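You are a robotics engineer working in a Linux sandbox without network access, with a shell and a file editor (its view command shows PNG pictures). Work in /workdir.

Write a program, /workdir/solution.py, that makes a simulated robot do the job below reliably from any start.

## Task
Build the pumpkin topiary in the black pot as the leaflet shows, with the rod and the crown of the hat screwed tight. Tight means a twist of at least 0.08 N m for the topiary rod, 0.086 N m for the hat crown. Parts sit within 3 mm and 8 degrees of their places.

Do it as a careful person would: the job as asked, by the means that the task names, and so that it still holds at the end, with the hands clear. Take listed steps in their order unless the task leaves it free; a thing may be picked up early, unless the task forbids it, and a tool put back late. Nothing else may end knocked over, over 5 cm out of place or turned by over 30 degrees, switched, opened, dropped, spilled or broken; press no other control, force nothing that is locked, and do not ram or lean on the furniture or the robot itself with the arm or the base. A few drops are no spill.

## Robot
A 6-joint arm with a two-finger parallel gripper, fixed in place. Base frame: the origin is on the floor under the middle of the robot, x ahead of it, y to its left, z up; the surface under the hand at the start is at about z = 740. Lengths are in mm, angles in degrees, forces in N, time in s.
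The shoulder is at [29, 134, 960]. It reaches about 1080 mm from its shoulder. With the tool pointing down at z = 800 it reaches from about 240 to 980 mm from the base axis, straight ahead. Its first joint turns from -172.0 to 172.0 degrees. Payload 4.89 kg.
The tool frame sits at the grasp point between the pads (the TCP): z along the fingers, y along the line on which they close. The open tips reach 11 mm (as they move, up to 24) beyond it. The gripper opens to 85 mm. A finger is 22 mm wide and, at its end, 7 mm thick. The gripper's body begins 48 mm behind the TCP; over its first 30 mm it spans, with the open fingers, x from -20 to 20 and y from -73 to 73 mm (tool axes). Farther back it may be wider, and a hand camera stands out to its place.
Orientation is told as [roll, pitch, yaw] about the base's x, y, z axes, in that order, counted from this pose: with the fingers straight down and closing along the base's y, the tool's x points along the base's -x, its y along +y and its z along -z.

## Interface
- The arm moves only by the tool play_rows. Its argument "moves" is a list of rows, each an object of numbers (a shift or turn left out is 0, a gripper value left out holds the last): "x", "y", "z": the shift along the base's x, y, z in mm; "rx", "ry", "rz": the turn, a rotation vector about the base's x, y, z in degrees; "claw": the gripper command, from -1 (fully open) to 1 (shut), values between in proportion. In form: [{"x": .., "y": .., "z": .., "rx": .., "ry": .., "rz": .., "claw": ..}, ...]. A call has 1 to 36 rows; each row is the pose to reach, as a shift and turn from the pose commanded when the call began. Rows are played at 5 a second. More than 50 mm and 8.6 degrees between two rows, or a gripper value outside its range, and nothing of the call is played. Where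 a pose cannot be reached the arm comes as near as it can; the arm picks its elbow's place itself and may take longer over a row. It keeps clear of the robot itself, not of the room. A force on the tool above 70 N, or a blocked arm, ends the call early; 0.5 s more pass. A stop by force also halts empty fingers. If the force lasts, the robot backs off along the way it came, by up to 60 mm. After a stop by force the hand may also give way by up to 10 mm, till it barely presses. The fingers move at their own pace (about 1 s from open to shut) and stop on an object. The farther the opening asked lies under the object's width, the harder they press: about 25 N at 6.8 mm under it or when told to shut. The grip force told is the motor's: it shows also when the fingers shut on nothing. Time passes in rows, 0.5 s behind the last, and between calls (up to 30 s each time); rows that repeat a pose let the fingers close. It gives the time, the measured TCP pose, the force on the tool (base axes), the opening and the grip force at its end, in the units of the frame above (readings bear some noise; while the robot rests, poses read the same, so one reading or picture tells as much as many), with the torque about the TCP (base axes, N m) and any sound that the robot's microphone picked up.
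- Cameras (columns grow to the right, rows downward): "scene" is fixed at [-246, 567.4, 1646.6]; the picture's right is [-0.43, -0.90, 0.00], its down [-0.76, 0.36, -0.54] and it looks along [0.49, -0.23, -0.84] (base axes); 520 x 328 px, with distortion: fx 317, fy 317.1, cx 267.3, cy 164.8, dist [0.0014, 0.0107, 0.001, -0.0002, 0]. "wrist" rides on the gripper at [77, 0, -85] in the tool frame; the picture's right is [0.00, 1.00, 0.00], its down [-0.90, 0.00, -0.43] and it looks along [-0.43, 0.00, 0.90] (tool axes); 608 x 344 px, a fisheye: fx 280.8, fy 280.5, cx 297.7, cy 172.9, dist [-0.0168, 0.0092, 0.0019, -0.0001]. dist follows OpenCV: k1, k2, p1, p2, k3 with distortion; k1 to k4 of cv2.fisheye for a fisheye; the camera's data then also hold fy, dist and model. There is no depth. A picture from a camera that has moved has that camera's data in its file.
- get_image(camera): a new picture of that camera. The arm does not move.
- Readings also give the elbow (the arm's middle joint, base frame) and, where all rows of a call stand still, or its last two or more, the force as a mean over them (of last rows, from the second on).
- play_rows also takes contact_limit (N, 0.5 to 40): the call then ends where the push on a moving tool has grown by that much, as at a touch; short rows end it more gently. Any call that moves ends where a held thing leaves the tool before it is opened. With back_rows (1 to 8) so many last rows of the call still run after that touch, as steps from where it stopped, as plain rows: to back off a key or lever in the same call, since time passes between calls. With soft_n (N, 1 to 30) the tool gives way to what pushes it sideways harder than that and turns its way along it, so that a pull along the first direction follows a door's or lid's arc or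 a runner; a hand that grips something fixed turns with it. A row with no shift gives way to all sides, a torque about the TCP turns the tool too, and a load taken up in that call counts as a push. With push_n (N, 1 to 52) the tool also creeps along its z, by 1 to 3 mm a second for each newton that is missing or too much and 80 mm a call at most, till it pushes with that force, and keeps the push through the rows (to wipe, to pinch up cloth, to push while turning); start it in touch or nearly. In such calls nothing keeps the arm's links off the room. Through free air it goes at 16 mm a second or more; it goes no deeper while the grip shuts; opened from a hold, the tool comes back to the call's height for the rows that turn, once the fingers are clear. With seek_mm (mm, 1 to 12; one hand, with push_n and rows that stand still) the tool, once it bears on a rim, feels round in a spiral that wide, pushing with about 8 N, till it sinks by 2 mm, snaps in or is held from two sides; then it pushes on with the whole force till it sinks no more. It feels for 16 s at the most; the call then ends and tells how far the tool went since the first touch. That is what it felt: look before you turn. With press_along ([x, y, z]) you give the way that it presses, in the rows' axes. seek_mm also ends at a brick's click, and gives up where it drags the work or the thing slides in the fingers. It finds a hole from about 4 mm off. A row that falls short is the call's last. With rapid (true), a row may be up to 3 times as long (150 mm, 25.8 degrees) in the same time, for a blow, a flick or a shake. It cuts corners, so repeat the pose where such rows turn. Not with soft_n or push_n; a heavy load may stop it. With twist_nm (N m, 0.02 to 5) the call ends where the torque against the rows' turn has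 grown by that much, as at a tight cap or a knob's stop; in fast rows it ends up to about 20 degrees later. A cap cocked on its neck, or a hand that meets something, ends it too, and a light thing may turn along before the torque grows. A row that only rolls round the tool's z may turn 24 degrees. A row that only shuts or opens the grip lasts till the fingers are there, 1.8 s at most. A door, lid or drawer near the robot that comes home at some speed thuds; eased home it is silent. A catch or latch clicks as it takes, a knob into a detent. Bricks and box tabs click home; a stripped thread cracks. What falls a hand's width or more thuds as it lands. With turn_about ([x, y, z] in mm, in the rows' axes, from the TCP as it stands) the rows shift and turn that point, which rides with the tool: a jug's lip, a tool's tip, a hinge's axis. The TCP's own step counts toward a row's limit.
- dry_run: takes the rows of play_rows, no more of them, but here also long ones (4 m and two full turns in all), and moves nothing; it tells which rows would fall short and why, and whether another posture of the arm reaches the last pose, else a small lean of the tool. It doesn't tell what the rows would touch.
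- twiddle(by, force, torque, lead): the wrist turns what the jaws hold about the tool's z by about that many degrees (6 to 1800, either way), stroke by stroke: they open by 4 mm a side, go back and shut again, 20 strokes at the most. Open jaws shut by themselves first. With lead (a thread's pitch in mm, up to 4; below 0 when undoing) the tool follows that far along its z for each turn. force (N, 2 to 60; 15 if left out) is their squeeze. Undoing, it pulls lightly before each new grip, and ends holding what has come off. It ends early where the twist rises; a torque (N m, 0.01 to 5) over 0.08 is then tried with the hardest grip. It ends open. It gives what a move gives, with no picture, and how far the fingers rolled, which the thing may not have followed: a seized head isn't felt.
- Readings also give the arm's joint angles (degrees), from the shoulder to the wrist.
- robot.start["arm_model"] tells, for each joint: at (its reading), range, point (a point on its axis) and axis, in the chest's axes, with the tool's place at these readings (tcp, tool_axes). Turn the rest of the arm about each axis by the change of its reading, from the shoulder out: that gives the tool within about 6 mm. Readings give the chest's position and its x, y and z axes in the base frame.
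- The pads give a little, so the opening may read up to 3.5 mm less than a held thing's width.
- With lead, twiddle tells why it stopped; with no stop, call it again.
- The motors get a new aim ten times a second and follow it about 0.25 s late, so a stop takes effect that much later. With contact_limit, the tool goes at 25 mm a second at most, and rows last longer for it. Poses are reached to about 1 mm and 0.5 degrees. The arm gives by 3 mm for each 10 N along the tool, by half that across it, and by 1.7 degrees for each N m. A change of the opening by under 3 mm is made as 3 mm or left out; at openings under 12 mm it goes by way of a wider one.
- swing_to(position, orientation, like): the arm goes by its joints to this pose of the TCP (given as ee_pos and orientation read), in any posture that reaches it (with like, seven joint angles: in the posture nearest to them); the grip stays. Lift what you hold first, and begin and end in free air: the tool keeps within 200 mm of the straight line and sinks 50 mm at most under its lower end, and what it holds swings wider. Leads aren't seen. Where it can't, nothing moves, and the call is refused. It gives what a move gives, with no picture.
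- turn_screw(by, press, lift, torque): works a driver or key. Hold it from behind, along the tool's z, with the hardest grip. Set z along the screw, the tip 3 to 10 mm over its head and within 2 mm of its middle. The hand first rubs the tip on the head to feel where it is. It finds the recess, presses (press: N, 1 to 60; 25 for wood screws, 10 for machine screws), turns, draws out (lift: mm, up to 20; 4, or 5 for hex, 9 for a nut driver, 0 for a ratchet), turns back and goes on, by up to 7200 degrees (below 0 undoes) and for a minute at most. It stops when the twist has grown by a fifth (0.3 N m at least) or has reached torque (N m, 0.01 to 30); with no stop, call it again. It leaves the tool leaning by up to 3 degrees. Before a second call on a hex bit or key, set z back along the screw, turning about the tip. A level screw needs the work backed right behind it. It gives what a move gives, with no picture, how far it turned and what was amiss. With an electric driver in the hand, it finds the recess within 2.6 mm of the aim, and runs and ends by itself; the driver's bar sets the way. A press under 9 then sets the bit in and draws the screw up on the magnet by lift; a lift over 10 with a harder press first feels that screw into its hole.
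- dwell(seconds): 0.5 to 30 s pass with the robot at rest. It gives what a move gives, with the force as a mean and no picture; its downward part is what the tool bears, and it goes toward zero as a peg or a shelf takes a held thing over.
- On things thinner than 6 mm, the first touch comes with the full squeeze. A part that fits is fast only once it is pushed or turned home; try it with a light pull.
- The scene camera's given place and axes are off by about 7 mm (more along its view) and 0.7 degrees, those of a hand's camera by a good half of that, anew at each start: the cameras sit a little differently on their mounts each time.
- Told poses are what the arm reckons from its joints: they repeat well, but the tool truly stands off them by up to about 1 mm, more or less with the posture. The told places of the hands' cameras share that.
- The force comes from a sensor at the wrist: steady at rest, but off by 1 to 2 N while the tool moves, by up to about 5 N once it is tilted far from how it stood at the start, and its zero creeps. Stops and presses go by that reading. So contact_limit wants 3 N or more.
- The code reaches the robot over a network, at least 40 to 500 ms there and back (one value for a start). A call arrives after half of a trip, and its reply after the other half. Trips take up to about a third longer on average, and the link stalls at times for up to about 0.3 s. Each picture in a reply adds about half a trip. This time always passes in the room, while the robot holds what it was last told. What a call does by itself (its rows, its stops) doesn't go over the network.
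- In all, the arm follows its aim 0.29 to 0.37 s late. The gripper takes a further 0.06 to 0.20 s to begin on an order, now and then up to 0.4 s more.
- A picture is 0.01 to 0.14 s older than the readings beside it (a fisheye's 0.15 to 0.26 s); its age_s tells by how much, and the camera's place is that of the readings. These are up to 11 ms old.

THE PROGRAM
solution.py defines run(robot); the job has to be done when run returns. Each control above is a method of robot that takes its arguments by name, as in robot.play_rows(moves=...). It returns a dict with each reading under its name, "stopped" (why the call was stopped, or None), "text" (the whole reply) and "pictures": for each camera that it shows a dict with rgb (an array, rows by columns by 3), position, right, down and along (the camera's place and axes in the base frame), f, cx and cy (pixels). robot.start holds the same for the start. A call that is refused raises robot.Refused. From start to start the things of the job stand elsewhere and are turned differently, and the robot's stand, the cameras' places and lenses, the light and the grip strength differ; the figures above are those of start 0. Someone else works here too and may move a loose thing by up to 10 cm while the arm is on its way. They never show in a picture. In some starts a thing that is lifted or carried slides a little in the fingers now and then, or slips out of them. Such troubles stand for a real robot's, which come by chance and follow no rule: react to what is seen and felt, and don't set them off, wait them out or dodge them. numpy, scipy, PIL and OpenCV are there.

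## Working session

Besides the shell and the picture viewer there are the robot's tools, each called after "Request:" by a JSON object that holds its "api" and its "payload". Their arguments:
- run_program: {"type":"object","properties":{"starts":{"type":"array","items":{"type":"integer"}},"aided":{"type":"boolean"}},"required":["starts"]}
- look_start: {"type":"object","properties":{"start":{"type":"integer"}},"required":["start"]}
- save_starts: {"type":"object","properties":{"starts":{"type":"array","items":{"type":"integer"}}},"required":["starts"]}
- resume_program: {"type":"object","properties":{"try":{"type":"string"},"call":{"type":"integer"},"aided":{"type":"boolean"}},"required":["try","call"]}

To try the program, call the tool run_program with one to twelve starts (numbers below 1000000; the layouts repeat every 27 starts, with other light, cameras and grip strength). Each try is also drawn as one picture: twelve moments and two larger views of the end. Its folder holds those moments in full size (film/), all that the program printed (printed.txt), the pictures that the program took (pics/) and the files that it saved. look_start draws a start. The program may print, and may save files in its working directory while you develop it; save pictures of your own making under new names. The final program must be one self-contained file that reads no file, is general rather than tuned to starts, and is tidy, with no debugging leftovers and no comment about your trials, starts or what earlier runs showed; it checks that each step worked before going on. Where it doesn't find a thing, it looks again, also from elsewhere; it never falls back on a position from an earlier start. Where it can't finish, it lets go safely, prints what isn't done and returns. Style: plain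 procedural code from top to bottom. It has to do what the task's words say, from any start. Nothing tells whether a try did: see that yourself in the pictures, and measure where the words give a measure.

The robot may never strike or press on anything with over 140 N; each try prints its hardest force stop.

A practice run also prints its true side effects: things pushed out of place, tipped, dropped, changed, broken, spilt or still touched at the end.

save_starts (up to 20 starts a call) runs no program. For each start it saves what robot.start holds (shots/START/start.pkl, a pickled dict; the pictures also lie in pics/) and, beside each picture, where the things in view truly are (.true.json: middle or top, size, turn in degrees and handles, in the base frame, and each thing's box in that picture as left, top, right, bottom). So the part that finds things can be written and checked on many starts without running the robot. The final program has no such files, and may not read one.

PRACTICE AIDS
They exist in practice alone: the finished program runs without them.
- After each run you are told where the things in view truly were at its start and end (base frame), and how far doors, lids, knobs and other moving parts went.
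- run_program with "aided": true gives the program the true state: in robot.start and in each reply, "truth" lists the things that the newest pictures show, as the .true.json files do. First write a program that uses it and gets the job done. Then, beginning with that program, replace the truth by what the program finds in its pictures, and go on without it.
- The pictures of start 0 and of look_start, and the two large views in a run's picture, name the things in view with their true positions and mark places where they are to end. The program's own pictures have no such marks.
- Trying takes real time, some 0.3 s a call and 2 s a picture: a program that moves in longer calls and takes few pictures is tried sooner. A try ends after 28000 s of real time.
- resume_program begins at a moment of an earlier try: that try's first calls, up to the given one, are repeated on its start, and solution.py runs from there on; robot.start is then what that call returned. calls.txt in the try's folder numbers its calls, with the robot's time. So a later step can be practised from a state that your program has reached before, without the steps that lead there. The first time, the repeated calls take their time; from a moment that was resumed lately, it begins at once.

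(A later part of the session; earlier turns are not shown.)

```bash
cd /workdir; cat dev/p2_fit.py dev/p3_find.py
```

```text
# ---------------------------------------------------------------- camera

def view_of(picture):
    light = cv2.GaussianBlur((picture['rgb'].astype(np.float32) + 4) ** GAMMA, (0, 0), 0.7)
    return dict(picture, rgb=light, tones=tones(np.log(light)), jaws_open=state['load'] is None,
                axes=np.column_stack([picture['right'], picture['down'], picture['along']]))


def snapshot():
    reply = state['robot'].get_image(camera='wrist')
    dev_shot(reply)  #DEV
    return view_of(reply['pictures']['wrist'])


def camera_of(view):
    """The wrist camera's true place and axes, corrected for how it sits on its mount."""
    return view['position'] + view['axes'] @ state['mount'][0], view['axes'] @ state['mount'][1]


def project(view, points):
    eye, axes = camera_of(view)
    x, y, z = np.moveaxis((points - eye) @ axes, -1, 0)
    radius = np.hypot(x, y) + 1e-9
    angle = np.arctan2(radius, z)
    scale = state['mount'][2] * angle * np.polyval(np.r_[view['dist'][::-1], 1.0], angle ** 2) / radius
    return np.stack([view['cx'] + view['f'] * scale * x, view['cy'] + view['fy'] * scale * y], -1)


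def in_sight(view, pixels):
    u, v = pixels[..., 0], pixels[..., 1]
    if view['jaws_open']:
        return open_sight(u, v)
    return (v > 2) & (v < 340) & (np.hypot(u - 298, v - 173) < 292)


def sample(image, pixels):
    u, v = np.moveaxis(pixels.astype(np.float32), -1, 0)
    return cv2.remap(image, u, v, cv2.INTER_LINEAR, borderMode=cv2.BORDER_REPLICATE)


def tones(logs):
    """Redness, yellowness and brightness from the logarithms of red, green and blue light."""
    red, green, blue = np.moveaxis(logs, -1, 0) / GAMMA
    return red - green, (red + green) / 2 - blue, (red + green + blue) / 3


# ---------------------------------------------------------------- fitting outlines to edges
# A shape is a list of pieces: points, with the surface's normals if they form a fixed line.

def circle(radius, height, x=0.0, count=40):
    angles = np.arange(count) * 2 * math.pi / count
    return np.column_stack([x + radius * np.cos(angles), radius * np.sin(angles), np.full(count, height)])


def solid(*profile):
    """A convex body turned from (radius, height) pairs; its silhouette is what shows."""
    return np.vstack([circle(r, h) for r, h in profile]), None


def rim(radius, height, facing, x=0.0, count=24):
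    """A circle on an end face that looks up (1) or down (-1)."""
    return circle(radius, height, x, count), np.tile(facing * UP, (count, 1))


def band(radius, height, slope):
    """The line between two colours on a cone's side."""
    return circle(radius, height), circle(math.cos(math.radians(slope)), math.sin(math.radians(slope)))


def barrel(radius, half, taper):
    """A bored part that is the same at both ends."""
    side = [(radius * (1 - taper * abs(f) ** 3), half * f) for f in (-1, -0.8, -0.5, 0, 0.5, 0.8, 1)]
    return [solid(*side), rim(8, half, 1), rim(8, -half, -1)]


def rectangle(corners):
    points = np.vstack([np.linspace(a, b, 22)[1:-1] for a, b in zip(corners, np.roll(corners, -1, 0))])
    return points, np.tile(UP, (len(points), 1))


def rod_from(height):
    """The rod from a height above its middle up to the end of its stud."""
    stud = [solid((4, max(84, height)), (4, 94), (2, 97))]
    return [solid((7, height), (7, 81.5), (4.5, 84))] + stud if height < 80 else stud


SHAPES = {
    'rod': rod_from(-88) + [solid((4, -97), (4, -88))],
    'pick': [solid((10.5, -10), (11.2, -6), (10.8, 3), (6.8, 18), (3.6, 27), (0.3, 30)), solid((3.5, -30), (3.5, -10)),
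             band(10.8, 3, 10), band(6.8, 18, 15)],
    'crown': [solid((16, -29), (16, -15), (1.2, 29.5)), band(16, -15, 10)],
    'collar': barrel(28.2, 4.9, 0), 'brim': barrel(28.4, 4.2, 0), 'bead': barrel(13.1, 8.8, 0.13),
    'large': barrel(28.6, 22.8, 0.36), 'medium': barrel(25.5, 19.8, 0.33), 'small': barrel(21.2, 17, 0.25),
    'board': [rectangle(np.c_[BOARD_HALF * [[1, 1], [-1, 1], [-1, -1], [1, -1]], np.zeros(4)])],
    'leaflet': [rectangle(LEAFLET_FACE)],
}


def topiary_shape():
    """The pot's top with its free holes, the picks that stand in it and the rod's bare length."""
    placed = [thing for thing in things.values() if 'seat' in thing]
    shape = [rim(60.4, POT_TOP, 1, count=60)]
    shape += [rim(4, POT_TOP, 1, x) for x in (0, PICK_HOLE, -PICK_HOLE) if all(t['seat'][0] != x for t in placed)]
    shape += [(SHAPES[t['kind']][0][0] + t['seat'], None) for t in placed if t['kind'] in ('pick', 'crown')]
    kinds = [thing['kind'] for thing in placed]
    if 'rod' in kinds and 'crown' not in kinds:
        covered = POT_TOP + sum(SIZE[kind][1] for kind in kinds if kind in RINGS)
        shape += [(points + ROD_SEAT * UP, None) for points, _ in rod_from(covered - ROD_SEAT)]
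    return shape


def outline(shape, pos, frame, view):
    """The points of a thing at which a view should show an edge, their pixels and the edges' normals."""
    eye, pieces = camera_of(view)[0], []
    for points, normals in shape:
        points = pos + points @ frame.T
        pixels = project(view, points)
        if normals is None:
            order = cv2.convexHull(pixels.astype(np.float32), returnPoints=False)[:, 0]
            order = np.r_[order, order[0]]
            way = np.r_[0, np.cumsum(np.linalg.norm(np.diff(pixels[order], axis=0), axis=1))]
            steps = np.linspace(0, way[-1], int(np.clip(way[-1] / 2.5, 12, 100)), endpoint=False)
            points = np.column_stack([np.interp(steps, way, points[order, i]) for i in range(3)])
            pixels = project(view, points)
        tangent = np.roll(pixels, -1, 0) - np.roll(pixels, 1, 0)
        across = tangent[:, ::-1] * [1, -1] / (np.linalg.norm(tangent, axis=1)[:, None] + 1e-9)
        shown = in_sight(view, pixels)
        if 'hidden' in view:
            shown &= sample(view['hidden'], pixels[None])[0] == 0
        if normals is not None:
            shown &= ((eye - points) * (normals @ frame.T)).sum(1) > 0.25 * np.linalg.norm(eye - pos)
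        pieces.append((np.c_[points, pixels, across], shown, normals is None))
    bodies = [piece for piece in pieces if piece[2]]
    for (front, _, _), (behind, shown, _) in itertools.permutations(bodies, 2):
        shown &= (behind[:, 3:5] @ front[:, 5:].T - (front[:, 3:5] * front[:, 5:]).sum(1)).max(1) > 1
    return np.hsplit(np.vstack([rows[shown] for rows, shown, _ in pieces]), [3, 5])


def nearest_edges(view, pixels, across, reach):
    """How far along each normal the likeliest edge lies, in pixels, and how clear it is (0 to 1)."""
    steps = np.arange(-reach - 1, reach + 1.1, 0.5)
    lines = pixels[:, None] + steps[:, None] * across[:, None]
    along = (across[:, ::-1] * [1, -1])[:, None]
    colours = sum(sample(view['rgb'], lines + side * along) for side in (-1, 0, 1)) / 3
    red, yellow, light = tones((colours[:, 2:] - colours[:, :-2]) / (colours.mean(1, keepdims=True) + 600))
    steep = np.sqrt(light ** 2 + 3 * red ** 2 + yellow ** 2)
    before, middle, after = steep[:, :-2], steep[:, 1:-1], steep[:, 2:]
    steps, rows = steps[2:-2], np.arange(len(pixels))
    clear = (middle >= before) * (middle > after) * middle ** 2 / (middle ** 2 + 0.06 ** 2)
    best = np.argmax(clear * np.sqrt(middle) * np.exp(-(steps / reach) ** 2), 1)
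    fine = 0.25 * (before - after) / np.minimum(before + after - 2 * middle, -1e-6)
    return steps[best] + np.clip(fine[rows, best], -0.25, 0.25), clear[rows, best]


def fit(shape, pos, frame, views, slack, reaches, basis=np.eye(3), calibrate=False):
    """Shift and turn a thing till its outline lies on the edges that the views show.

    The slack gives the likely error of the start along and about the basis's axes; the reaches
    tell how many pixels away edges are sought in each round. With calibrate, the camera's mount
    is corrected too. Returns the pose and the share of the outline that was found.
    """
    spread = np.r_[slack, 2.5, 2.5, 7.0, 0.4, 0.4, 0.4, 0.01] if calibrate else np.array(slack, float)
    moved, share = np.zeros(len(spread)), 0.0
    for reach in reaches:
        slopes, errors, weights = [], [], []
        for view in views:
            points, pixels, across = outline(shape, pos, frame, view)
            if len(points):
                error, weight = nearest_edges(view, pixels, across, reach)
                eye, axes = camera_of(view)
                pull = ((project(view, points + 0.1 * np.eye(3)[:, None]) - pixels) * across).sum(-1).T / 0.1
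                slope = [pull @ basis, np.radians(np.cross(points - pos, pull)) @ basis]
                if calibrate:
                    slope += [-pull @ axes, -np.radians(np.cross(points - eye, pull)) @ axes,
                              ((pixels - [view['cx'], view['cy']]) * across).sum(1, keepdims=True)]
                slopes.append(np.hstack(slope))
                errors.append(error)
                weights.append(weight)
        if not errors:
            return pos, frame, 0.0
        slopes, errors, weights = np.vstack(slopes), np.concatenate(errors), np.concatenate(weights)
        step = np.zeros(len(spread))
        for scale in (1.0, 0.5, 0.3, 0.3):
            trust = weights / (1 + ((errors - slopes @ step) / (scale * reach)) ** 2) ** 2
            step = np.linalg.solve(slopes.T @ (trust[:, None] * slopes) + np.diag(spread ** -2.0),
                                   slopes.T @ (trust * errors) - moved / spread ** 2)
        moved += step
        pos, frame = pos + basis @ step[:3], turn(basis @ step[3:6]) @ frame
        if calibrate:
            offset, tilt, zoom = state['mount']
            state['mount'] = (offset + step[6:9], tilt @ turn(step[9:12]), zoom + step[12])
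        share = float(np.mean(weights * np.exp(-((errors - slopes @ step) / 1.2) ** 2)))
    return pos, frame, share


def best_fit(fits):
    return max(fits, key=lambda result: result[2])


# ---------------------------------------------------------------- colours on a plan of the table

def ramp(value, low, high):
    return np.clip((value - low) / (high - low), 0, 1)


COLOURS = {     # how much a pixel looks like each colour, from its tones relative to the table's grey
    'green': lambda red, yellow, light: ramp(red, -0.09, -0.16) * ramp(yellow, 0.1, 0.2),
    'orange': lambda red, yellow, light: ramp(red, 0.42, 0.55) * ramp(yellow, 0.5, 0.8),
    'yellow': lambda red, yellow, light: ramp(yellow, 0.6, 0.85) * ramp(red, 0, 0.1) * ramp(red, 0.55, 0.42),
    'purple': lambda red, yellow, light: ramp(yellow, -0.2, -0.4),
    'black': lambda red, yellow, light: ramp(light, -0.7, -1.1) * ramp(np.hypot(red, yellow), 0.45, 0.3),
    'white': lambda red, yellow, light: (ramp(red - 0.2 * yellow, 0.01, 0.03) * ramp(np.hypot(red, yellow), 0.22, 0.15)
                                         * ramp(light, -1.0, -0.7)),
    'wood': lambda red, yellow, light: (ramp(yellow, 0.12, 0.22) * ramp(yellow, 0.8, 0.6)
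                                        * ramp(red, 0.05, 0.11) * ramp(red, 0.4, 0.3)),
    'brown': lambda red, yellow, light: ramp(yellow - 0.5 * light, 0.2, 0.8) * ramp(yellow, 0.2, 0.3) * ramp(yellow, 0.9, 0.7),
}


def colour_map(view, colour):
    if colour not in view:
        view[colour] = COLOURS[colour](*(tone - np.float32(grey) for tone, grey in zip(view['tones'], state['grey'])))
    return view[colour]


def cover(image, view, points, value):
    """Paint the silhouette of some points into an image."""
    return cv2.fillConvexPoly(image, cv2.convexHull(project(view, points).round().astype(np.int32)), value)


def blank_out(views, known=(), leaflet=True):
    """Mark in each view the pixels that the fingers, the known things and the leaflet leave free."""
    bodies = []
    for thing in known:
        radius, length = SIZE[thing['kind']]
        bodies.append(thing['pos'] + solid((radius + 2, -length / 2), (radius + 2, length / 2))[0] @ frame_along(thing['axis']).T)
    if leaflet and state['leaflet'] is not None:
        x, y, yaw = state['leaflet']
        bodies.append([x, y, state['table']] + SHAPES['leaflet'][0][0] @ turn([0, 0, yaw]).T)
    for view in views:
        rows, columns = np.indices(view['rgb'].shape[:2])
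        view['free'] = in_sight(view, np.dstack([columns, rows])).astype(np.float32)
        for body in bodies:
            cover(view['free'], view, body, 0)


def level_grid(centre, half, cell):
    steps = cell * np.arange(-round(half / cell), round(half / cell) + 1)
    return np.dstack(np.meshgrid(centre[0] + steps, centre[1] + steps))


def plan_view(views, colour, grid, height):
    """The mean over the views of a colour at a height above the grid, and whether they see it."""
    points = np.dstack([grid, np.zeros(grid.shape[:2]) + height])
    total, seen = 0, 0
    for view in views:
        pixels = project(view, points)
        weight = sample(view['free'], pixels) * ramp(np.linalg.norm(points - view['position'], axis=2), 850, 550)
        total, seen = total + weight * sample(colour_map(view, colour), pixels), seen + weight
    return total / (seen + 0.3), seen / (seen + 0.3)


def contrast(inner, outer):
    return inner / inner.sum() - outer / outer.sum()


def spots(plan, grid, radius, count):
    """The places, with their scores, where a plan is most above its surroundings within a radius."""
    cell, reach = grid[0, 1, 0] - grid[0, 0, 0], 1.3 * radius + 12
    away = np.linalg.norm(level_grid((0, 0), reach, cell), axis=2)
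    response = cv2.filter2D(plan, -1, contrast(away < 0.9 * radius, (away > 1.2 * radius + 3) & (away <= reach)))
    found = []
    for _ in range(count):
        best = np.unravel_index(np.argmax(response), response.shape)
        found.append((grid[best], response[best]))
        response[np.linalg.norm(grid - grid[best], axis=2) < radius + 12] = -1
    return found


def best_place(plan, pattern, grid, yaws):
    """Where (x, y, yaw) a pattern(x, y) matches a plan best, and how well."""
    offsets, options = level_grid((0, 0), 260, grid[0, 1, 0] - grid[0, 0, 0]), []
    for yaw in yaws:
        x, y = np.moveaxis(in_frame(offsets, np.array([0, 0, yaw])), -1, 0)
        response = cv2.filter2D(plan, -1, pattern(x, y), borderType=cv2.BORDER_CONSTANT)
        best = np.unravel_index(np.argmax(response), response.shape)
        options.append((np.r_[grid[best], yaw], response[best]))
    return max(options, key=lambda option: option[1])


# ---------------------------------------------------------------- finding things

def fit_level(kind, place, height, views, slack, reaches):
    """Fit a board or the leaflet, given as (x, y, yaw); returns that and the share of the outline found."""
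    pos, frame, share = fit(SHAPES[kind], np.r_[place[:2], state['table'] + height], turn([0, 0, place[2]]), views,
                            [slack, slack, FIXED, FIXED, FIXED, slack / 3], reaches)
    return np.r_[pos[:2], bearing(frame[:, 0])], share


def set_topiary(pos, frame):
    things['pot'] = {'kind': 'pot', 'pos': pos, 'axis': UP, 'frame': frame}
    for thing in things.values():
        if 'seat' in thing:
            thing['pos'] = pos + frame @ thing['seat']


def find_pot(views):
    """Find the pot anywhere in the views by its green top. Returns whether it was there."""
    blank_out(views)
    grid = level_grid(np.mean([view['position'] for view in views], 0), 540, 6)
    plan = plan_view(views, 'green', grid, state['table'] + 2 * POT_TOP)[0]
    (spot, score), = spots(plan, grid, SIZE['pot'][0], 1)
    if score < 0.35:
        return False
    shape, slack = topiary_shape(), [15, 15, FIXED, FIXED, FIXED, 15]
    pos = fit(shape[:1], np.r_[spot, state['table'] + POT_TOP], np.eye(3), views, slack, (10, 6, 3))[0]
    near = bearing(things['pot']['frame'][:, 0]) if 'pot' in things else 0.0
    pos, frame, share = best_fit(fit(shape, pos, turn([0, 0, near + yaw]), views, slack, (4, 2, 2)) for yaw in range(-90, 90, 6))
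    note('find_pot %.2f %.2f' % (score, share), pos)  #DEV
    set_topiary(pos, frame)
    return True


def measure_grey(views):
    """Take the table round the pot as the neutral colour."""
    ring = things['pot']['pos'] + np.vstack([circle(radius, -POT_TOP) for radius in (85, 100, 115, 130)])
    pixels = [project(view, ring) for view in views]
    light = np.vstack([sample(view['rgb'], at[None])[0][in_sight(view, at)] for view, at in zip(views, pixels)])
    state['grey'] = np.median(tones(np.log(light)), axis=1)
    for view in views:
        for colour in COLOURS:
            view.pop(colour, None)


def find_leaflet(views):
    """The leaflet is a sloping sheet of white paper that faces the robot from beyond the pot; its foot is sought."""
    def pattern(x, y):
        inward, beyond = y + LEAFLET_HALF[1], np.abs(x) - LEAFLET_HALF[0]
        strip = (inward > 0) & (inward < 17)
        return contrast(strip & (beyond < 0),
                        (strip & (beyond >= 0) & (beyond < 35)) | ((beyond < 0) & (inward < 0) & (inward > -20)))
    azimuth = bearing(things['pot']['pos'] - ARM_BASE)
    blank_out(views, things.values(), leaflet=False)
    grid = level_grid(things['pot']['pos'] + 300 * heading(azimuth), 480, 8)
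    plan, seen = plan_view(views, 'white', grid, state['table'])
    place, score = best_place(plan - 0.3 * seen, pattern, grid, azimuth - 90 + np.arange(-45, 46, 3))
    place, share = fit_level('leaflet', place, 0, views, 10, (8, 6, 4, 3))
    note('leaflet %.2f %.2f' % (score, share), place, dev_err('leaflet', place))  #DEV
    if score > 0.2 and share > state['leaflet share']:
        state['leaflet'], state['leaflet share'] = place, share


def find_boards(views, grid):
    """The two wooden boards; how well each height's outline fits tells the thick one from the thin one."""
    def pattern(x, y):
        beyond = np.maximum(np.abs(x) - BOARD_HALF[0], np.abs(y) - BOARD_HALF[1])
        return contrast((beyond < 0) & (beyond > -40), (beyond > 4) & (beyond < 24))
    blank_out(views, things.values())
    plan, state['boards'] = plan_view(views, 'wood', grid, state['table'] + 15)[0], []
    for _ in BOARD_HEIGHTS:
        place, score = best_place(plan, pattern, grid, range(0, 180, 4))
        plan[(np.abs(in_frame(grid, place)) < BOARD_HALF + 10).all(2)] = 0
        if score > 0.3:
            height, place, share = best_fit((height, *fit_level('board', place, height, views, 8, (7, 5, 3, 2, 2)))
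                                            for height in BOARD_HEIGHTS)
            state['boards'].append(np.r_[place, height])
            note('board %.2f %.2f' % (score, share), state['boards'][-1], dev_err('board', place))  #DEV


# How parts look: the radius of the spot that the first colour makes, and each colour's least share.
LOOKS = {'large': (29, {'orange': 0.6}), 'small': (21, {'purple': 0.6}), 'collar': (27, {'green': 0.6}),
         'brim': (28, {'black': 0.6}), 'crown': (14, {'black': 0.3, 'orange': 0.03}),
         'pick': (9, {'orange': 0.12, 'yellow': 0.08}), 'bead': (13, {'yellow': 0.45}),
         'medium': (25, {'white': 0.4}), 'rod': (7, {'brown': 0.18})}


def resting_poses(kind, spot):
    """The ways, as (middle, axis), in which a part may rest with its coloured spot at a place."""
    radius, length = SIZE[kind]
    floor = np.r_[spot[:2], support_under(spot)]
    if kind == 'rod':
        return [(floor + (length / 2 - ROD_SUNK) * UP, UP)]
    if kind == 'pick':
        lying = [direction(a, 104) for a in range(0, 360, 24)]
        return [(floor + 10 * UP, UP)] + [(floor + 8.8 * UP - 10 * axis, axis) for axis in lying]
    if kind == 'crown':
        return [(floor + length / 2 * UP, UP)] + [(floor + 13 * UP, direction(a, 102)) for a in range(0, 360, 24)]
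    leaning = [(22, 60)] if length < radius else [(24, 60), (48, 36), (72, 30), (92, 30)]
    middle = np.r_[spot[:2], state['table'] + 14] if length < radius else floor + radius * UP
    return [(floor + length / 2 * UP, UP)] + [(middle, direction(a, tilt)) for tilt, step in leaning for a in range(0, 360, step)]


def colour_match(kind, pos, frame, views):
    """How well the colours within a part's silhouette suit it (0 to 1)."""
    masks = [cover(np.zeros(view['rgb'].shape[:2], np.uint8), view, pos + SHAPES[kind][0][0] @ frame.T, 1) for view in views]
    area = max(1, sum(int(mask.sum()) for mask in masks))
    return min(min(1.0, sum((colour_map(view, colour) * mask).sum() for view, mask in zip(views, masks)) / area / least)
               for colour, least in LOOKS[kind][1].items())


def clear_views(views, point):
    """Up to five views of a point: the nearest of those in which no known thing hides it."""
    views = sorted((view for view in views if in_sight(view, project(view, point))),
                   key=lambda view: np.linalg.norm(view['position'] - point))
    steps = np.arange(18, 300, 8)[:, None]
    clear = [view for view in views if distance(point + steps * unit(view['position'] - point)).min() > 0]
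    return (clear if len(clear) > 1 else views)[:5]


def shake_rod(best, views):
    """Refit a lying rod with its ends moved at random or swapped, since its shadow and its other end look much alike."""
    random = np.random.default_rng(0)
    for spread, way in zip(np.linspace(9, 1, 120), itertools.cycle((1, -1))):
        axis = way * best[1][:, 2]
        ends = best[0] + (random.normal(0, spread) + np.array([[92], [-92]])) * axis + random.normal(0, spread, (2, 3))
        best = best_fit([best, fit(SHAPES['rod'], ends.mean(0), frame_along(unit(ends[0] - ends[1])), views,
                                   [6, 6, 6, 4, 4, 4], (5, 3, 2, 2))])
    return best


def identify(kind, poses, views):
    """Starting from each of some poses, the part that explains the views best, with its score (0 to 1)."""
    views = clear_views(views, poses[0][0])
    if len(views) < 2:
        return None, 0.0
    slack = [6, 6, 4] + [1.5 if kind == 'rod' else 15] * 3
    rough = sorted((fit(SHAPES[kind], pos, frame_along(axis), views, slack, (6, 3)) for pos, axis in poses),
                   key=lambda result: -result[2])
    pos, frame, share = best_fit(fit(SHAPES[kind], pos, frame, views, slack, (4, 3, 2, 2)) for pos, frame, _ in rough[:4])
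    if kind == 'rod' and tilt_of(frame[:, 2]) > 15:
        pos, frame, share = shake_rod((pos, frame, share), views)
    axis = -frame[:, 2] if frame[2, 2] < 0 and kind in RINGS else frame[:, 2]
    return {'kind': kind, 'pos': pos, 'axis': axis}, share * colour_match(kind, pos, frame, views)


def mark_changes(views):
    """Of the views that repeat one of the first survey, mark the wood-coloured pixels that have changed since."""
    repeats, near = [], np.ones((5, 5))
    for view, old in itertools.product(views, state['first survey']):
        if view is not old and np.linalg.norm(view['position'] - old['position']) < 6 and view['along'] @ old['along'] > 0.999:
            change = sum(np.maximum(np.maximum(now - cv2.dilate(then, near), cv2.erode(then, near) - now), 0)
                         for now, then in zip(view['tones'], old['tones']))
            view['changed'] = ramp(change, 0.02, 0.15) * colour_map(view, 'wood')
            repeats.append(view)
    return repeats


def fallen_rods(views, grid, count):
    """The likeliest lines of new wood in the space above the grid, each as the poses that a rod along it may have."""
    views = mark_changes(views)
    if not views:
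        return
    steps = np.array([grid[0, 1, 0] - grid[0, 0, 0]] * 2 + [7.0])
    corner = np.r_[grid[0, 0], state['table'] + 7]
    space = np.dstack([plan_view(views, 'changed', grid, corner[2] + steps[2] * level)[0].T for level in range(18)])
    points = corner + steps * np.argwhere(np.ones(space.shape, bool))
    random = np.random.default_rng(0)
    for _ in range(count):
        ends = points[np.argsort(space, axis=None)[-1500:]][random.integers(1500, size=(2, 100000))]
        spans = np.linalg.norm(ends[0] - ends[1], axis=1, keepdims=True)
        axes = (ends[0] - ends[1]) / np.maximum(spans, 1)
        middles = ends[0] - random.uniform(0, 1, spans.shape) * (170 - spans) * axes + (85 - spans) * axes
        middles, axes = (rows[(spans[:, 0] > 35) & (spans[:, 0] < 170)] for rows in (middles, axes))
        if not len(middles):
            return
        cells = (middles[:, None] + np.linspace(-84, 84, 22)[:, None] * axes[:, None] - corner) / steps
        best = np.argmax(map_coordinates(space, np.moveaxis(cells, -1, 0), order=1).mean(1))
        yield [(middles[best], axes[best])]
        space[(np.linalg.norm(np.cross(points - middles[best], axes[best]), axis=1) < 16).reshape(space.shape)] = 0


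def candidates(kind, views, grid, count):
    """The likeliest parts of a kind on the grid, apart from all known things, best first with their scores."""
    radius, colour = LOOKS[kind][0], next(iter(LOOKS[kind][1]))
    like_pot = colour in ('green', 'black', 'brown')
    blank_out(views, [thing for name, thing in things.items() if name != 'pot' or like_pot])
    rises = {'pick': [14], 'crown': [24], 'rod': [40, 70, 100, 130, 155]}.get(kind, [SIZE[kind][1] / 2 + 3])
    plan = np.mean([plan_view(views, colour, grid, support_under(grid) + rise)[0] for rise in rises], 0)
    found = [identify(kind, resting_poses(kind, spot), views) for spot, score in spots(plan, grid, radius, count) if score > 0.08]
    if kind == 'rod' and all(score < 0.5 for _, score in found):
        found += [identify(kind, poses, views) for poses in fallen_rods(views, grid, count)]
    return sorted((option for option in found if option[0] and is_apart(option[0])), key=lambda option: -option[1])


def is_apart(thing):
    return all(np.linalg.norm(thing['pos'] - other['pos']) > 18 for other in things.values())


def map_table(views):
    """Find the leaflet, the boards and the loose parts afresh, the plainest kinds first."""
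    for name in [name for name, thing in things.items() if name != 'pot' and 'seat' not in thing]:
        del things[name]
    grid = level_grid(things['pot']['pos'], 620, 4)
    if state['leaflet share'] < 0.4:
        find_leaflet(views)
    find_boards(views, grid)
    for kind in LOOKS:
        names = [name for name, wanted, _ in STEPS if wanted == kind and name not in things]
        found = candidates(kind, views, grid, len(names) + 2) if names else []
        names and note(kind, ['%.2f' % f[1] for f in found], [dev_err(kind, f[0]['pos']) for f in found[:len(names)]])  #DEV
        for thing, score in found:
            if names and score > 0.22 and is_apart(thing):
                things[names.pop(0)] = thing
```

```bash
cd /workdir; cat dev/p4_look.py; sed -n 1,300p dev/p5_task.py
```

```text
# ---------------------------------------------------------------- looking round

def overlook(azimuth, lean, radius=600):
    """A picture of the table from high above."""
    travel(np.r_[ARM_BASE[:2], state['table'] + 360] + radius * heading(azimuth), hand(azimuth, lean))
    return snapshot()


def views_from(poses):
    """Pictures from those of the poses that the arm can get to."""
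    views = []
    for p, R in poses:
        if route(state['aim'], (p, R), state['width'], state['load']):
            travel(p, R)
            views.append(snapshot())
    return views


def on_topiary():
    return ['pot'] + [name for name, thing in things.items() if 'seat' in thing]


def search_pot():
    """Look along the table, from where the hand is, till the pot is found."""
    start = bearing(state['p'] - ARM_BASE)
    for offset in (0, 35, -35, 70, -70):
        if abs(start + offset) < 140 and find_pot([overlook(start + offset, 18)]):
            return
    raise Trouble('the pot is nowhere to be seen')


def calibrate(views, height_slack):
    """Correct the camera's mount, and the table's height, on the pot's top. Returns the share of it found."""
    pos, frame, share = fit(topiary_shape(), things['pot']['pos'], things['pot']['frame'], views,
                            [20, 20, height_slack, FIXED, FIXED, 20], (10, 8, 6, 4, 3, 2, 2), calibrate=True)
    note('calibrate %.2f' % share, state['mount'][0], '%.4f' % state['mount'][2], pos, dev_err('pot', pos))  #DEV
    state['table'] = pos[2] - POT_TOP
    set_topiary(pos, frame)
    return share


def survey(wanted):
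    """Map the whole table, and look farther afield if the wanted part is not among what is found."""
    if 'pot' not in things:
        search_pot()
    middle = state.setdefault('middle', bearing(things['pot']['pos'] - ARM_BASE))
    sweep = middle + np.linspace(-50, 50, 5) * (1 if bearing(state['p'] - ARM_BASE) < middle else -1)
    views = [overlook(azimuth, 18) for azimuth in sweep] + [overlook(azimuth, -6) for azimuth in sweep[::-1]]
    if not (find_pot(views) or find_pot(views[5:])):
        raise Trouble('the pot is nowhere to be seen')
    measure_grey(views)
    if not state['calibrated']:
        calibrate(views, FIXED)
    state['first survey'] = state['first survey'] or views[:]
    map_table(views)
    if wanted not in things or state['leaflet share'] < 0.35:
        sweep = [azimuth for azimuth in middle + np.linspace(-75, 75, 7) if abs(azimuth) < 145]
        views += [overlook(azimuth, 0, 760) for azimuth in sweep] + [overlook(azimuth, 30, 560) for azimuth in sweep[::-1]]
        views += views_from(viewpoints(things['pot']['pos'], 6, on_topiary()))
        map_table(views)
    state['survey'] = views


def calibrate_closely():
    """Calibrate the camera on close views of the pot, from all round and at several slants."""
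    top = things['pot']['pos'] + POT_TOP * UP
    azimuth = bearing(top - ARM_BASE)
    slanted = [hand(azimuth + 90, -30), hand(azimuth, 40), hand(azimuth - 90, -30)]
    views = views_from(viewpoints(top, 4, ['pot']) + [(top - R @ (CAMERA_AT + 190 * CAMERA_AXES[:, 2]), R) for R in slanted])
    before = state['mount'], state['table']
    if not find_pot(views) or calibrate(views, FIXED) < 0.55:
        state['mount'], state['table'] = before
        raise Trouble('the pot is not where it was')
    find_pot(views)
    unmoved = np.linalg.norm(things['pot']['pos'] + POT_TOP * UP - top) < 8
    both, height = views + state['survey'] * int(unmoved), state['table']
    calibrate(both, 3.0)
    if abs(state['table'] - height) < 3:
        things['pot']['pos'][2] = height + POT_TOP
        calibrate(both, FIXED)
    state['calibrated'] = True
    map_table(state['survey'] + views)
    dev_dump()  #DEV


def measure_topiary():
    """Measure from all round where the topiary stands, following it if it was moved. Returns the views."""
    for _ in range(3):
        pot = things['pot']
        target = pot['pos'] + (160 if 'seat' in things.get('rod', {}) else POT_TOP) * UP
        views = views_from(viewpoints(target, 3, on_topiary()))
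        pos, frame, share = fit(topiary_shape(), pot['pos'], pot['frame'], views,
                                [5, 5, FIXED, FIXED, FIXED, 5], (8, 5, 3, 2, 2))
        note('topiary %.2f' % share, len(views), pos - pot['pos'], dev_err('pot', pos))  #DEV
        if share > 0.4 and len(views) > 1:
            set_topiary(pos, frame)
            return views
        if not (views and find_pot(views)):
            search_pot()
    raise Trouble('the pot cannot be made out')


def is_seated(kind, seat, views):
    """Whether the views show a part of this kind in its seat."""
    place = things['pot']['pos'] + things['pot']['frame'] @ seat
    dev_next(kind, seat, views)  #DEV
    pos, frame, share = fit(SHAPES[kind], place, np.eye(3), views, [1, 1, 3, 2, 2, FIXED], (5, 3, 2, 2))
    match = colour_match(kind, pos, frame, views)
    note('seated', kind, '%.2f %.2f' % (share, match), pos - place, tilt_of(frame[:, 2]), dev_err(kind, pos))  #DEV
    return share * match > (0.22 if kind in RINGS and kind != 'collar' else 0.33) and np.linalg.norm(pos - place) < 3


def settle(thing, views):
    """Refine a part's pose; one that stands flat on its support is made to do so exactly."""
    kind, pos, frame = thing['kind'], thing['pos'], frame_along(thing['axis'])
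    pos, frame, _ = fit(SHAPES[kind], pos, frame, views, [3, 3, 3, 5, 5, 5], (3, 2, 2))
    flat = support_under(pos) + SIZE[kind][1] / 2 - {'pick': 20, 'rod': ROD_SUNK}.get(kind, 0)
    if tilt_of(frame[:, 2]) < 6 and abs(pos[2] - flat) < 2.5:
        pos, frame, _ = fit(SHAPES[kind], np.r_[pos[:2], flat], np.eye(3), views, [3, 3] + [FIXED] * 4, (3, 2, 2))
    thing.update(pos=pos, axis=frame[:, 2])


def locate(name):
    """Measure a loose part, and the board near it, from close by, following it if it was moved."""
    if name not in things:
        raise Trouble('the %s is nowhere to be seen' % name)
    for least in (0.45, 0.36, 0.28):
        old = things[name]
        kind = old['kind']
        views = views_from(viewpoints(old['pos'] + (kind == 'rod') * 50 * old['axis'][2] * UP, 4, [name]))
        del things[name]
        poses = [(old['pos'], way * old['axis']) for way in (1, -1)] + resting_poses(kind, old['pos'])
        found = [identify(kind, poses, views)]
        if views and found[0][1] < 0.62:
            found += candidates(kind, views, level_grid(old['pos'], 130, 2), 2)
        thing, score = max(found, key=lambda option: option[1])
        things[name] = thing if score > 0.22 else old
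        note('locate', name, len(views), [f[1] for f in found], thing and (tilt_of(thing['axis']), thing['pos'] - old['pos'], dev_err(kind, thing['pos'])))  #DEV
        if score < 0.22:
            break
        if score > least and np.linalg.norm(thing['pos'] - old['pos']) < 25:
            for board in state['boards']:
                if (np.abs(in_frame(thing['pos'], board)) < BOARD_HALF + 70).all():
                    place, share = fit_level('board', board[:3], board[3], views, 2, (4, 3, 2, 2))
                    board[:3] = place if share > 0.3 else board[:3]
            settle(thing, views)
            return
    raise Trouble('the %s is not where it was' % name)


# ---------------------------------------------------------------- planning grasps

# How parts are held: their width between the pads, and the stretch of their axis along which the pads touch.
HOLDS = {'rod': (14.0, 36, 52), 'crown': (32.0, -28, -16), 'pick': (22.6, -7, 1), 'collar': (56.0, -5, 5),
         'brim': (56.7, -4.5, 4.5), 'large': (59.8, -3, 3), 'medium': (52.0, -3, 3), 'small': (43.5, -3, 3),
         'bead': (27.0, -3, 3)}
STEM_HOLD = (7.0, -27, -23)
DROPS = {'pick': 6.0}
SCREW_GRIPS = {'rod': 46.0, 'crown': -24.0}     # where the finger tips are on a screwed part, above its middle
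TIGHT = 0.115
HOVER, LIFT = 70.0, 42.0


def grips(kind, hold, lean, upright):
    """The ways to hold a part with its axis at a lean to the tool's, and how good each is (up to 1).

    A part that is to be set down upright may not be held with the fingers' ends far below its foot.
    """
    width, low, high = hold
    axis, tip, found = hand(0, lean).T @ UP, tip_reach(width), []
    foot = 10.0 if kind == 'pick' else SIZE[kind][1] / 2
    for side in (0,) if lean == 0 else (-8, -6, -3, 0, 3, 6, 8):
        for depth in (1, 2.5, 4, 5.5, 7, 9, 11, 13):
            pos = np.array([side, 0, tip - depth]) - (low + high) / 2 * axis
            touch = pos + np.linspace(low, high, 9)[:, None] * axis
            quality = ramp(np.minimum(11 - np.abs(touch[:, 0]), tip - touch[:, 2]), 0, 8).mean()
            below = upright * max(0.0, ((pos - [[-11, 0, tip], [11, 0, tip]]) @ axis).max() - foot + 1)
            if quality > 0.2 and below < DROPS.get(kind, 3.0) - 1:
                found.append(({'kind': kind, 'pos': pos, 'axis': axis, 'lean': lean, 'width': width, 'upright': upright},
                              quality - 0.08 * below))
    return found


def finger_gaps(positions, R, width, skip):
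    """For each of some places of the TCP, how near the fingers' ends come to anything."""
    balls = hand_balls(width)
    return distance(positions[:, None] + balls[balls[:, 3] == 0, :3] @ R.T, skip).min(1)


def side_grasps(name, hold, leans, upright):
    """Grasps across a part's axis, each as its score, the tool's pose, the opening and the part's pose in the hand."""
    thing, width, found = things[name], hold[0], []
    ends = [thing['axis'], -thing['axis']] if thing['kind'] in RINGS else [thing['axis']]
    for lean in leans:
        options = grips(thing['kind'], hold, lean, upright)
        if not options:
            continue
        offsets, qualities = np.array([load['pos'] for load, _ in options]), np.array([quality for _, quality in options])
        for axis, around in itertools.product(ends, range(0, 360, 12)):
            across = turn(around * axis) @ unit(np.cross(UP, axis) + [1e-6, 0, 0])
            R = np.column_stack([np.cross(across, axis), across, axis]) @ hand(0, lean)
            slant, positions = tilt_of(-R[:, 2]), thing['pos'] - offsets @ R.T
            if slant > 62 or abs(across[2]) > 0.5 or not posture_ok(joints_for(positions[0], R)):
                continue
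            shut = finger_gaps(positions, R, width, [name])
            for spare, aside, penalty in [(14, 0, 0), (7, 0, 0.3)] + [(14, 5.5, 0.6), (14, -5.5, 0.6)] * (not upright):
                gaps = np.minimum(shut, finger_gaps(positions + aside * across, R, width + spare, [name]))
                scores = np.where(gaps > 0.8, qualities + 0.1 * np.minimum(gaps, 3), -9) - penalty
                best = np.argmax(scores)
                if scores[best] > -5:
                    found.append((scores[best] - (slant / 90) ** 2 - (min(abs(lean), 64) / 130) ** 2 - 0.5 * abs(across[2]),
                                  positions[best] + aside * across, R, width + spare, options[best][0]))
    return found


def end_grasps(name):
    """Grasps from end to end of a part that lies on its side; a pick's point is barely above what it lies on."""
    thing, found = things[name], []
    kind, length = thing['kind'], SIZE[thing['kind']][1]
    if length > 70 or abs(thing['axis'][2]) > 0.35:
        return found
    for swing, skew, side in itertools.product((90, -90), (0, 5, -5, 10, -10) if kind == 'pick' else (0,), range(-8, 9, 2)):
        R = hand(bearing(thing['axis']) + swing + skew)
        width, across = length * abs(thing['axis'] @ R[:, 1]), abs(side) + length / 2 * abs(thing['axis'] @ R[:, 0])
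        height = support_under(thing['pos']) + 0.9 if kind == 'pick' else thing['pos'][2] - 11
        p = np.r_[thing['pos'][:2], height + tip_reach(width)] + side * R[:, 0]
        load = {'kind': kind, 'pos': R.T @ (thing['pos'] - p), 'axis': R.T @ thing['axis'], 'width': width, 'upright': False}
        if across < 9.5:
            found.append((min(finger_gaps(p[None] + 4 * UP, R, width + 10, [name])[0], 4) - across / 3, p, R, width + 10, load))
    return found


def way_out(name, p, R, load):
    """The shift that lifts a grasped part clear: straight up, or also aside where something overhangs it; or None."""
    if load['kind'] in ('pick', 'rod') and things[name]['axis'][2] > 0.95:
        return LIFT * UP
    options = []
    for lift in [LIFT * UP] + [LIFT * UP + 30 * heading(around) for around in range(0, 360, 45)]:
        path = [p + share * lift for share in (0.15, 0.35, 0.65)] + [p + lift + rise * UP for rise in (0, 20, 40, 70)]
        options.append((clearances([(point, R) for point in path], load['width'], load, [name]).min(), lift))
        if options[0][0] > 3:
            break
    gap, lift = max(options, key=lambda option: option[0])
    return lift if gap > -2.5 else None


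def reachable(name, grasps):
    """Those of the grasps, best first, that have not failed before, each with the hand's ways in and out."""
    for _, p, R, opening, load in sorted(grasps, key=lambda grasp: -grasp[0]):
        if any(np.linalg.norm(p - place) < 6 and abs(R[:, 1] @ axes[:, 1]) > 0.97 for place, axes in state['blocked']):
            continue
        for back in (UP, -R[:, 2]):
            poses = [(p + step * back, R) for step in (0, 10, 25, 40, 55, HOVER)]
            gaps = clearances(poses, opening, skip=[name])
            if gaps[0] > 0.8 and gaps[1:].min() > 1.5 and clearances(poses[-1:], FULL_OPEN)[0] > 3:
                lift = way_out(name, p, R, load)
                if lift is not None and route(state['aim'], poses[-1], FULL_OPEN, None):
                    yield p, R, opening, dict(load, back=back, lift=lift)
                    break


def way_in(kind):
    """How far above its seat a part meets the hole or the rod's end, and how far above its seat it may be let go."""
    if kind in RINGS:
        stacked = sum(SIZE[t['kind']][1] for t in things.values() if 'seat' in t and t['kind'] in RINGS)
        return ROD_SEAT + SIZE['rod'][1] / 2 - POT_TOP - stacked, 3.0
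    return {'pick': (20.0, 6.0), 'rod': (9.0, 0.0), 'crown': (8.0, 2.5)}[kind]


def placings(load, place, rise, drop, least):
    """The tool poses, best first, that set a held part upright at a place, coming down from a rise above it."""
    support = [name for name in on_topiary() if things[name]['kind'] not in ('rod', 'pick')]
    poses = [(place - R @ load['pos'], R) for R in (hand(yaw, load['lean']) for yaw in range(0, 360, 8))]
    lowest, found = clearances([(p + drop * UP, R) for p, R in poses], load['width']), []
    for (p, R), low in zip(poses, lowest):
        if low > least - 4:
            path = [(p + height * UP, R) for height in np.linspace(1, rise + 30, 8)]
            gap = min(clearances(path, load['width'] + spare, skip=support).min() for spare in (0, 10))
            if gap > least:
                q = joints_for(p, R)
                strain = abs(q[4] - 90) + max(0, abs(q[3] - 95) - 60)
                found.append((min(gap, 9) - strain / 15 - effort(p, R) / 80, p, R))
    return [option[1:] for option in sorted(found, key=lambda option: -option[0])]


def room_to_turn(p, R, load):
    """How many steps of 7.5 degrees, 40 at the most, the hand can turn a held part clockwise on its thread."""
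    centre, swings = p + R @ load['pos'], [turn([0, 0, -7.5 * step]) for step in range(1, 41)]
    poses = [(centre + swing @ (p - centre), swing @ R) for swing in swings]
    return int(np.cumprod(clearances(poses, load['width'] + 10, skip=['rod']) > 3).sum())


def seatings(load, seat, least):
    """The tool poses, best first, that bring a held part to its seat; for a screwed one with room to turn."""
    place = things['pot']['pos'] + things['pot']['frame'] @ seat
    rise, drop = way_in(load['kind'])
    options = placings(load, place, rise, drop, least)
    if load['kind'] not in SCREWED:
        return options
    rooms = [room_to_turn(p + rise * UP, R, load) for p, R in options]
    return [options[i] for i in np.argsort(np.negative(rooms), kind='stable') if rooms[i] >= 14]


def direct_grasp(name, seat):
    """The best grasp that lets a part go straight to its seat, or None."""
    thing, seats = things[name], {}
    lean = {'crown': 0, 'rod': 88}.get(thing['kind'], 64)
    grasps = side_grasps(name, HOLDS[thing['kind']], range(-lean, lean + 1, 4), True)
    for p, R, opening, load in reachable(name, grasps):
        del things[name]
        hold = (load['lean'], *load['pos'])
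        if hold not in seats:
            seats[hold] = seatings(load, seat, 3.5)
        ends = [(end + (way_in(thing['kind'])[0] + 20) * UP, axes) for end, axes in seats[hold][:6]]
        ways = sum(route((p + load['lift'], R), end, load['width'], load) is not None for end in ends)
        things[name] = thing
        if ways > 1:
            return p, R, opening, load
    return None


def can_stand(load):
    """Whether a held part can be set upright on the table without the hand touching that first."""
    balls = hand_balls(min(load['width'] + 10, FULL_OPEN))
    return (load['upright'] and load['kind'] not in ('pick', 'rod')
            and ((balls[:, :3] - load['pos']) @ load['axis'] - balls[:, 3]).min() > -SIZE[load['kind']][1] / 2 - 2)


def standing_grasp(name):
    """The best grasp that lets a part be set upright elsewhere, or None."""
    grasps = side_grasps(name, HOLDS[things[name]['kind']], range(-64, 65, 4), True)
    return next(reachable(name, [grasp for grasp in grasps if can_stand(grasp[4])]), None)


def any_grasp(name):
    """A grasp that at least lets a part be laid down elsewhere, or None."""
    kind = things[name]['kind']
    holds, leans = [HOLDS[kind]] + [STEM_HOLD] * (kind == 'pick'), range(-120, 121, 8)
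    if kind == 'rod':
        holds = [(HOLDS[kind][0], middle - 8, middle + 8) for middle in (0, 40, -40, 72, -76)]
        leans = [lean for lean in leans if abs(lean) > 60]
    choices = [side_grasps(name, hold, leans, False) for hold in holds] + [end_grasps(name)]
    return next(itertools.chain(*(reachable(name, grasps) for grasps in choices)), None)


def pushes(name):
    """Ways to push a part towards open ground with the shut fingers: a score, the tool's first pose, the direction."""
    thing = things[name]
    body = np.vstack([points for points, _ in SHAPES[thing['kind']]]) @ frame_along(thing['axis']).T
    floor = np.r_[thing['pos'][:2], support_under(thing['pos'])]
    for around in range(0, 360, 15):
        way = heading(around)
        gaps = [distance(thing['pos'] + body[body[:, 2] > body[:, 2].min() + 5] + step * way, [name]).min()
                for step in (0, 8, 16, 28, 40)]
        if min(gaps) < min(gaps[0], 2) - 1 or support_under(floor + 50 * way) != floor[2]:
            continue
        room = distance(floor + 40 * way + np.array([[60], [85]]) * UP, [name]).min() + 8 * way @ unit(floor - ARM_BASE)
        for yaw, lean in itertools.product(range(around, around + 360, 45), (0, 20, -20, 40, -40)):
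            R = hand(yaw, lean)
            p = floor + ((body @ way).min() - 18) * way + (2.5 + abs(lean) / 6) * UP - tip_reach(0) * R[:, 2]
            down = [(p - step * R[:, 2], R) for step in (0, 20, 40, HOVER)]
            along = [(p + step * way - back * R[:, 2], R) for step, back in ((18, 0), (36, 0), (54, 0), (44, 35), (44, HOVER))]
            if clearances(down, 0).min() > 1 and clearances(along, 0, skip=[name]).min() > 1:
                yield room - abs(lean) / 5 - (yaw - around) % 90 / 10, p, R, way


# ---------------------------------------------------------------- taking and putting down

def holds_part():
    return state['load'] is not None and state['reply']['grip_force'] > 5 and abs(state['width'] - state['load']['width']) < 4


def check_hold(view):
    """Look how the held part lies in the fingers, and follow it if it has slid. Returns the share of it that was found."""
    load, p, R = state['load'], state['p'], state['R']
    pos, frame, shape = p + R @ load['pos'], frame_along(R @ load['axis']), SHAPES[load['kind']]
    unmoved = fit(shape, pos, frame, [view], [1, 0.7, 1, 0.3, 0.3, 0.3], (5, 3, 2), basis=R)[2]
    pivot, fits = p + (tip_reach(load['width']) - 8) * R[:, 2], []
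    for angle, sink in itertools.product((0, -8, 8, -16, 16), (0, 5, 11, 18, 26)):
        swing = turn(angle * R[:, 1])
        fits.append(fit(shape, pivot + swing @ (pos - pivot - sink * UP), swing @ frame, [view],
                        [3, 1, 3, 1, 4, 1], (8, 5, 3, 2), basis=R))
    seen, turned, share = best_fit(fits)
    moved, swung = R.T @ (seen - pos), turn_between(frame, turned) @ R[:, 1]
    note('in hand', load['kind'], '%.2f %.2f' % (unmoved, share), moved, '%.1f' % swung, 'lean %.0f w%.1f' % (load['lean'], state['width']), dev_hand(load['kind'], pos, R))  #DEV
    if share < max(0.5, unmoved + 0.22):
        return unmoved
    load['pos'], load['lean'] = load['pos'] + moved * [1, 0, 1], load['lean'] - swung
    load['axis'] = hand(0, load['lean']).T @ UP
    note('SLID', load['lean'], load['axis'], R.T @ turned[:, 2])  #DEV
    return share


def take(name, grasp):
    """Check from above that the part is still there, grasp it and lift it."""
    p, R, opening, load = grasp
    thing, kind = things[name], load['kind']
    travel(p + HOVER * load['back'], R)
    view = snapshot()
    pos, frame, share = fit(SHAPES[kind], thing['pos'], frame_along(thing['axis']), [view], [2, 2, 2, 1, 1, 1], (5, 3, 2))
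    match = colour_match(kind, pos, frame, [view])
    note('hover %.2f %.2f' % (share, match), pos - thing['pos'], 'lean', load.get('lean'), 'slant %.0f' % tilt_of(-R[:, 2]), load['pos'], opening)  #DEV
    if share * match < 0.15 or np.linalg.norm(pos - thing['pos']) > 3.5:
        raise Trouble('the %s is not where it was' % name)
    set_jaws(opening)
    if go(p, R, step=5, settle=2, contact_limit=7) and np.linalg.norm(state['p'] - p) > 3:
        state['blocked'].append((p, R))
        note('met at', R.T @ (state['p'] - p), state['reply']['contact_force'])  #DEV
        raise Trouble('the fingers met something beside the %s' % name)
    set_jaws(0)
    state['load'] = dict(load, pos=state['R'].T @ (thing['pos'] - state['p']) * [1, 0, 1], name=name, taken=state['R'], fresh=True)
    note('grip', state['width'], state['reply']['grip_force'], state['R'].T @ (thing['pos'] - state['p']) - load['pos'], state['reply']['contact_force'])  #DEV
    if not holds_part():
        state['load'] = None
        raise Trouble('the fingers missed the %s' % name)
    del things[name]
    shift(load['lift'], step=7)


def nudge(name):
    """Push a part that the fingers cannot get round a little way towards open ground."""
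    for _, p, R, way in sorted(pushes(name), key=lambda option: -option[0]):
        if route(state['aim'], (p - HOVER * R[:, 2], R), FULL_OPEN, None):
            note('nudge', name, way, tilt_of(-R[:, 2]))  #DEV
            travel(p - HOVER * R[:, 2], R)
            set_jaws(0)
            if not go(p, step=5, contact_limit=5):
                go(p + 54 * way, step=3, contact_limit=6)
                shift(-10 * way)
                things[name]['pos'] = things[name]['pos'] + 40 * way
            shift(-HOVER * R[:, 2], step=10)
            set_jaws(FULL_OPEN)
            return
    raise Trouble('the fingers cannot get at the %s' % name)


def let_go(rise):
    """Open the fingers a little and draw them straight up, as far as the arm reaches."""
    set_jaws(min(state['width'] + 10, FULL_OPEN))
    state['load'] = None
    shift(15 * UP, step=6, settle=0)
    p, R = state['aim']
    shift(max([0] + [step for step in np.linspace(0, rise, 12) if posture_ok(joints_for(p + step * UP, R))]) * UP)
    set_jaws(FULL_OPEN)


def carry_to(options, rise):
    """Carry the held part to a rise above the first of some tool poses to which there is a way."""
```

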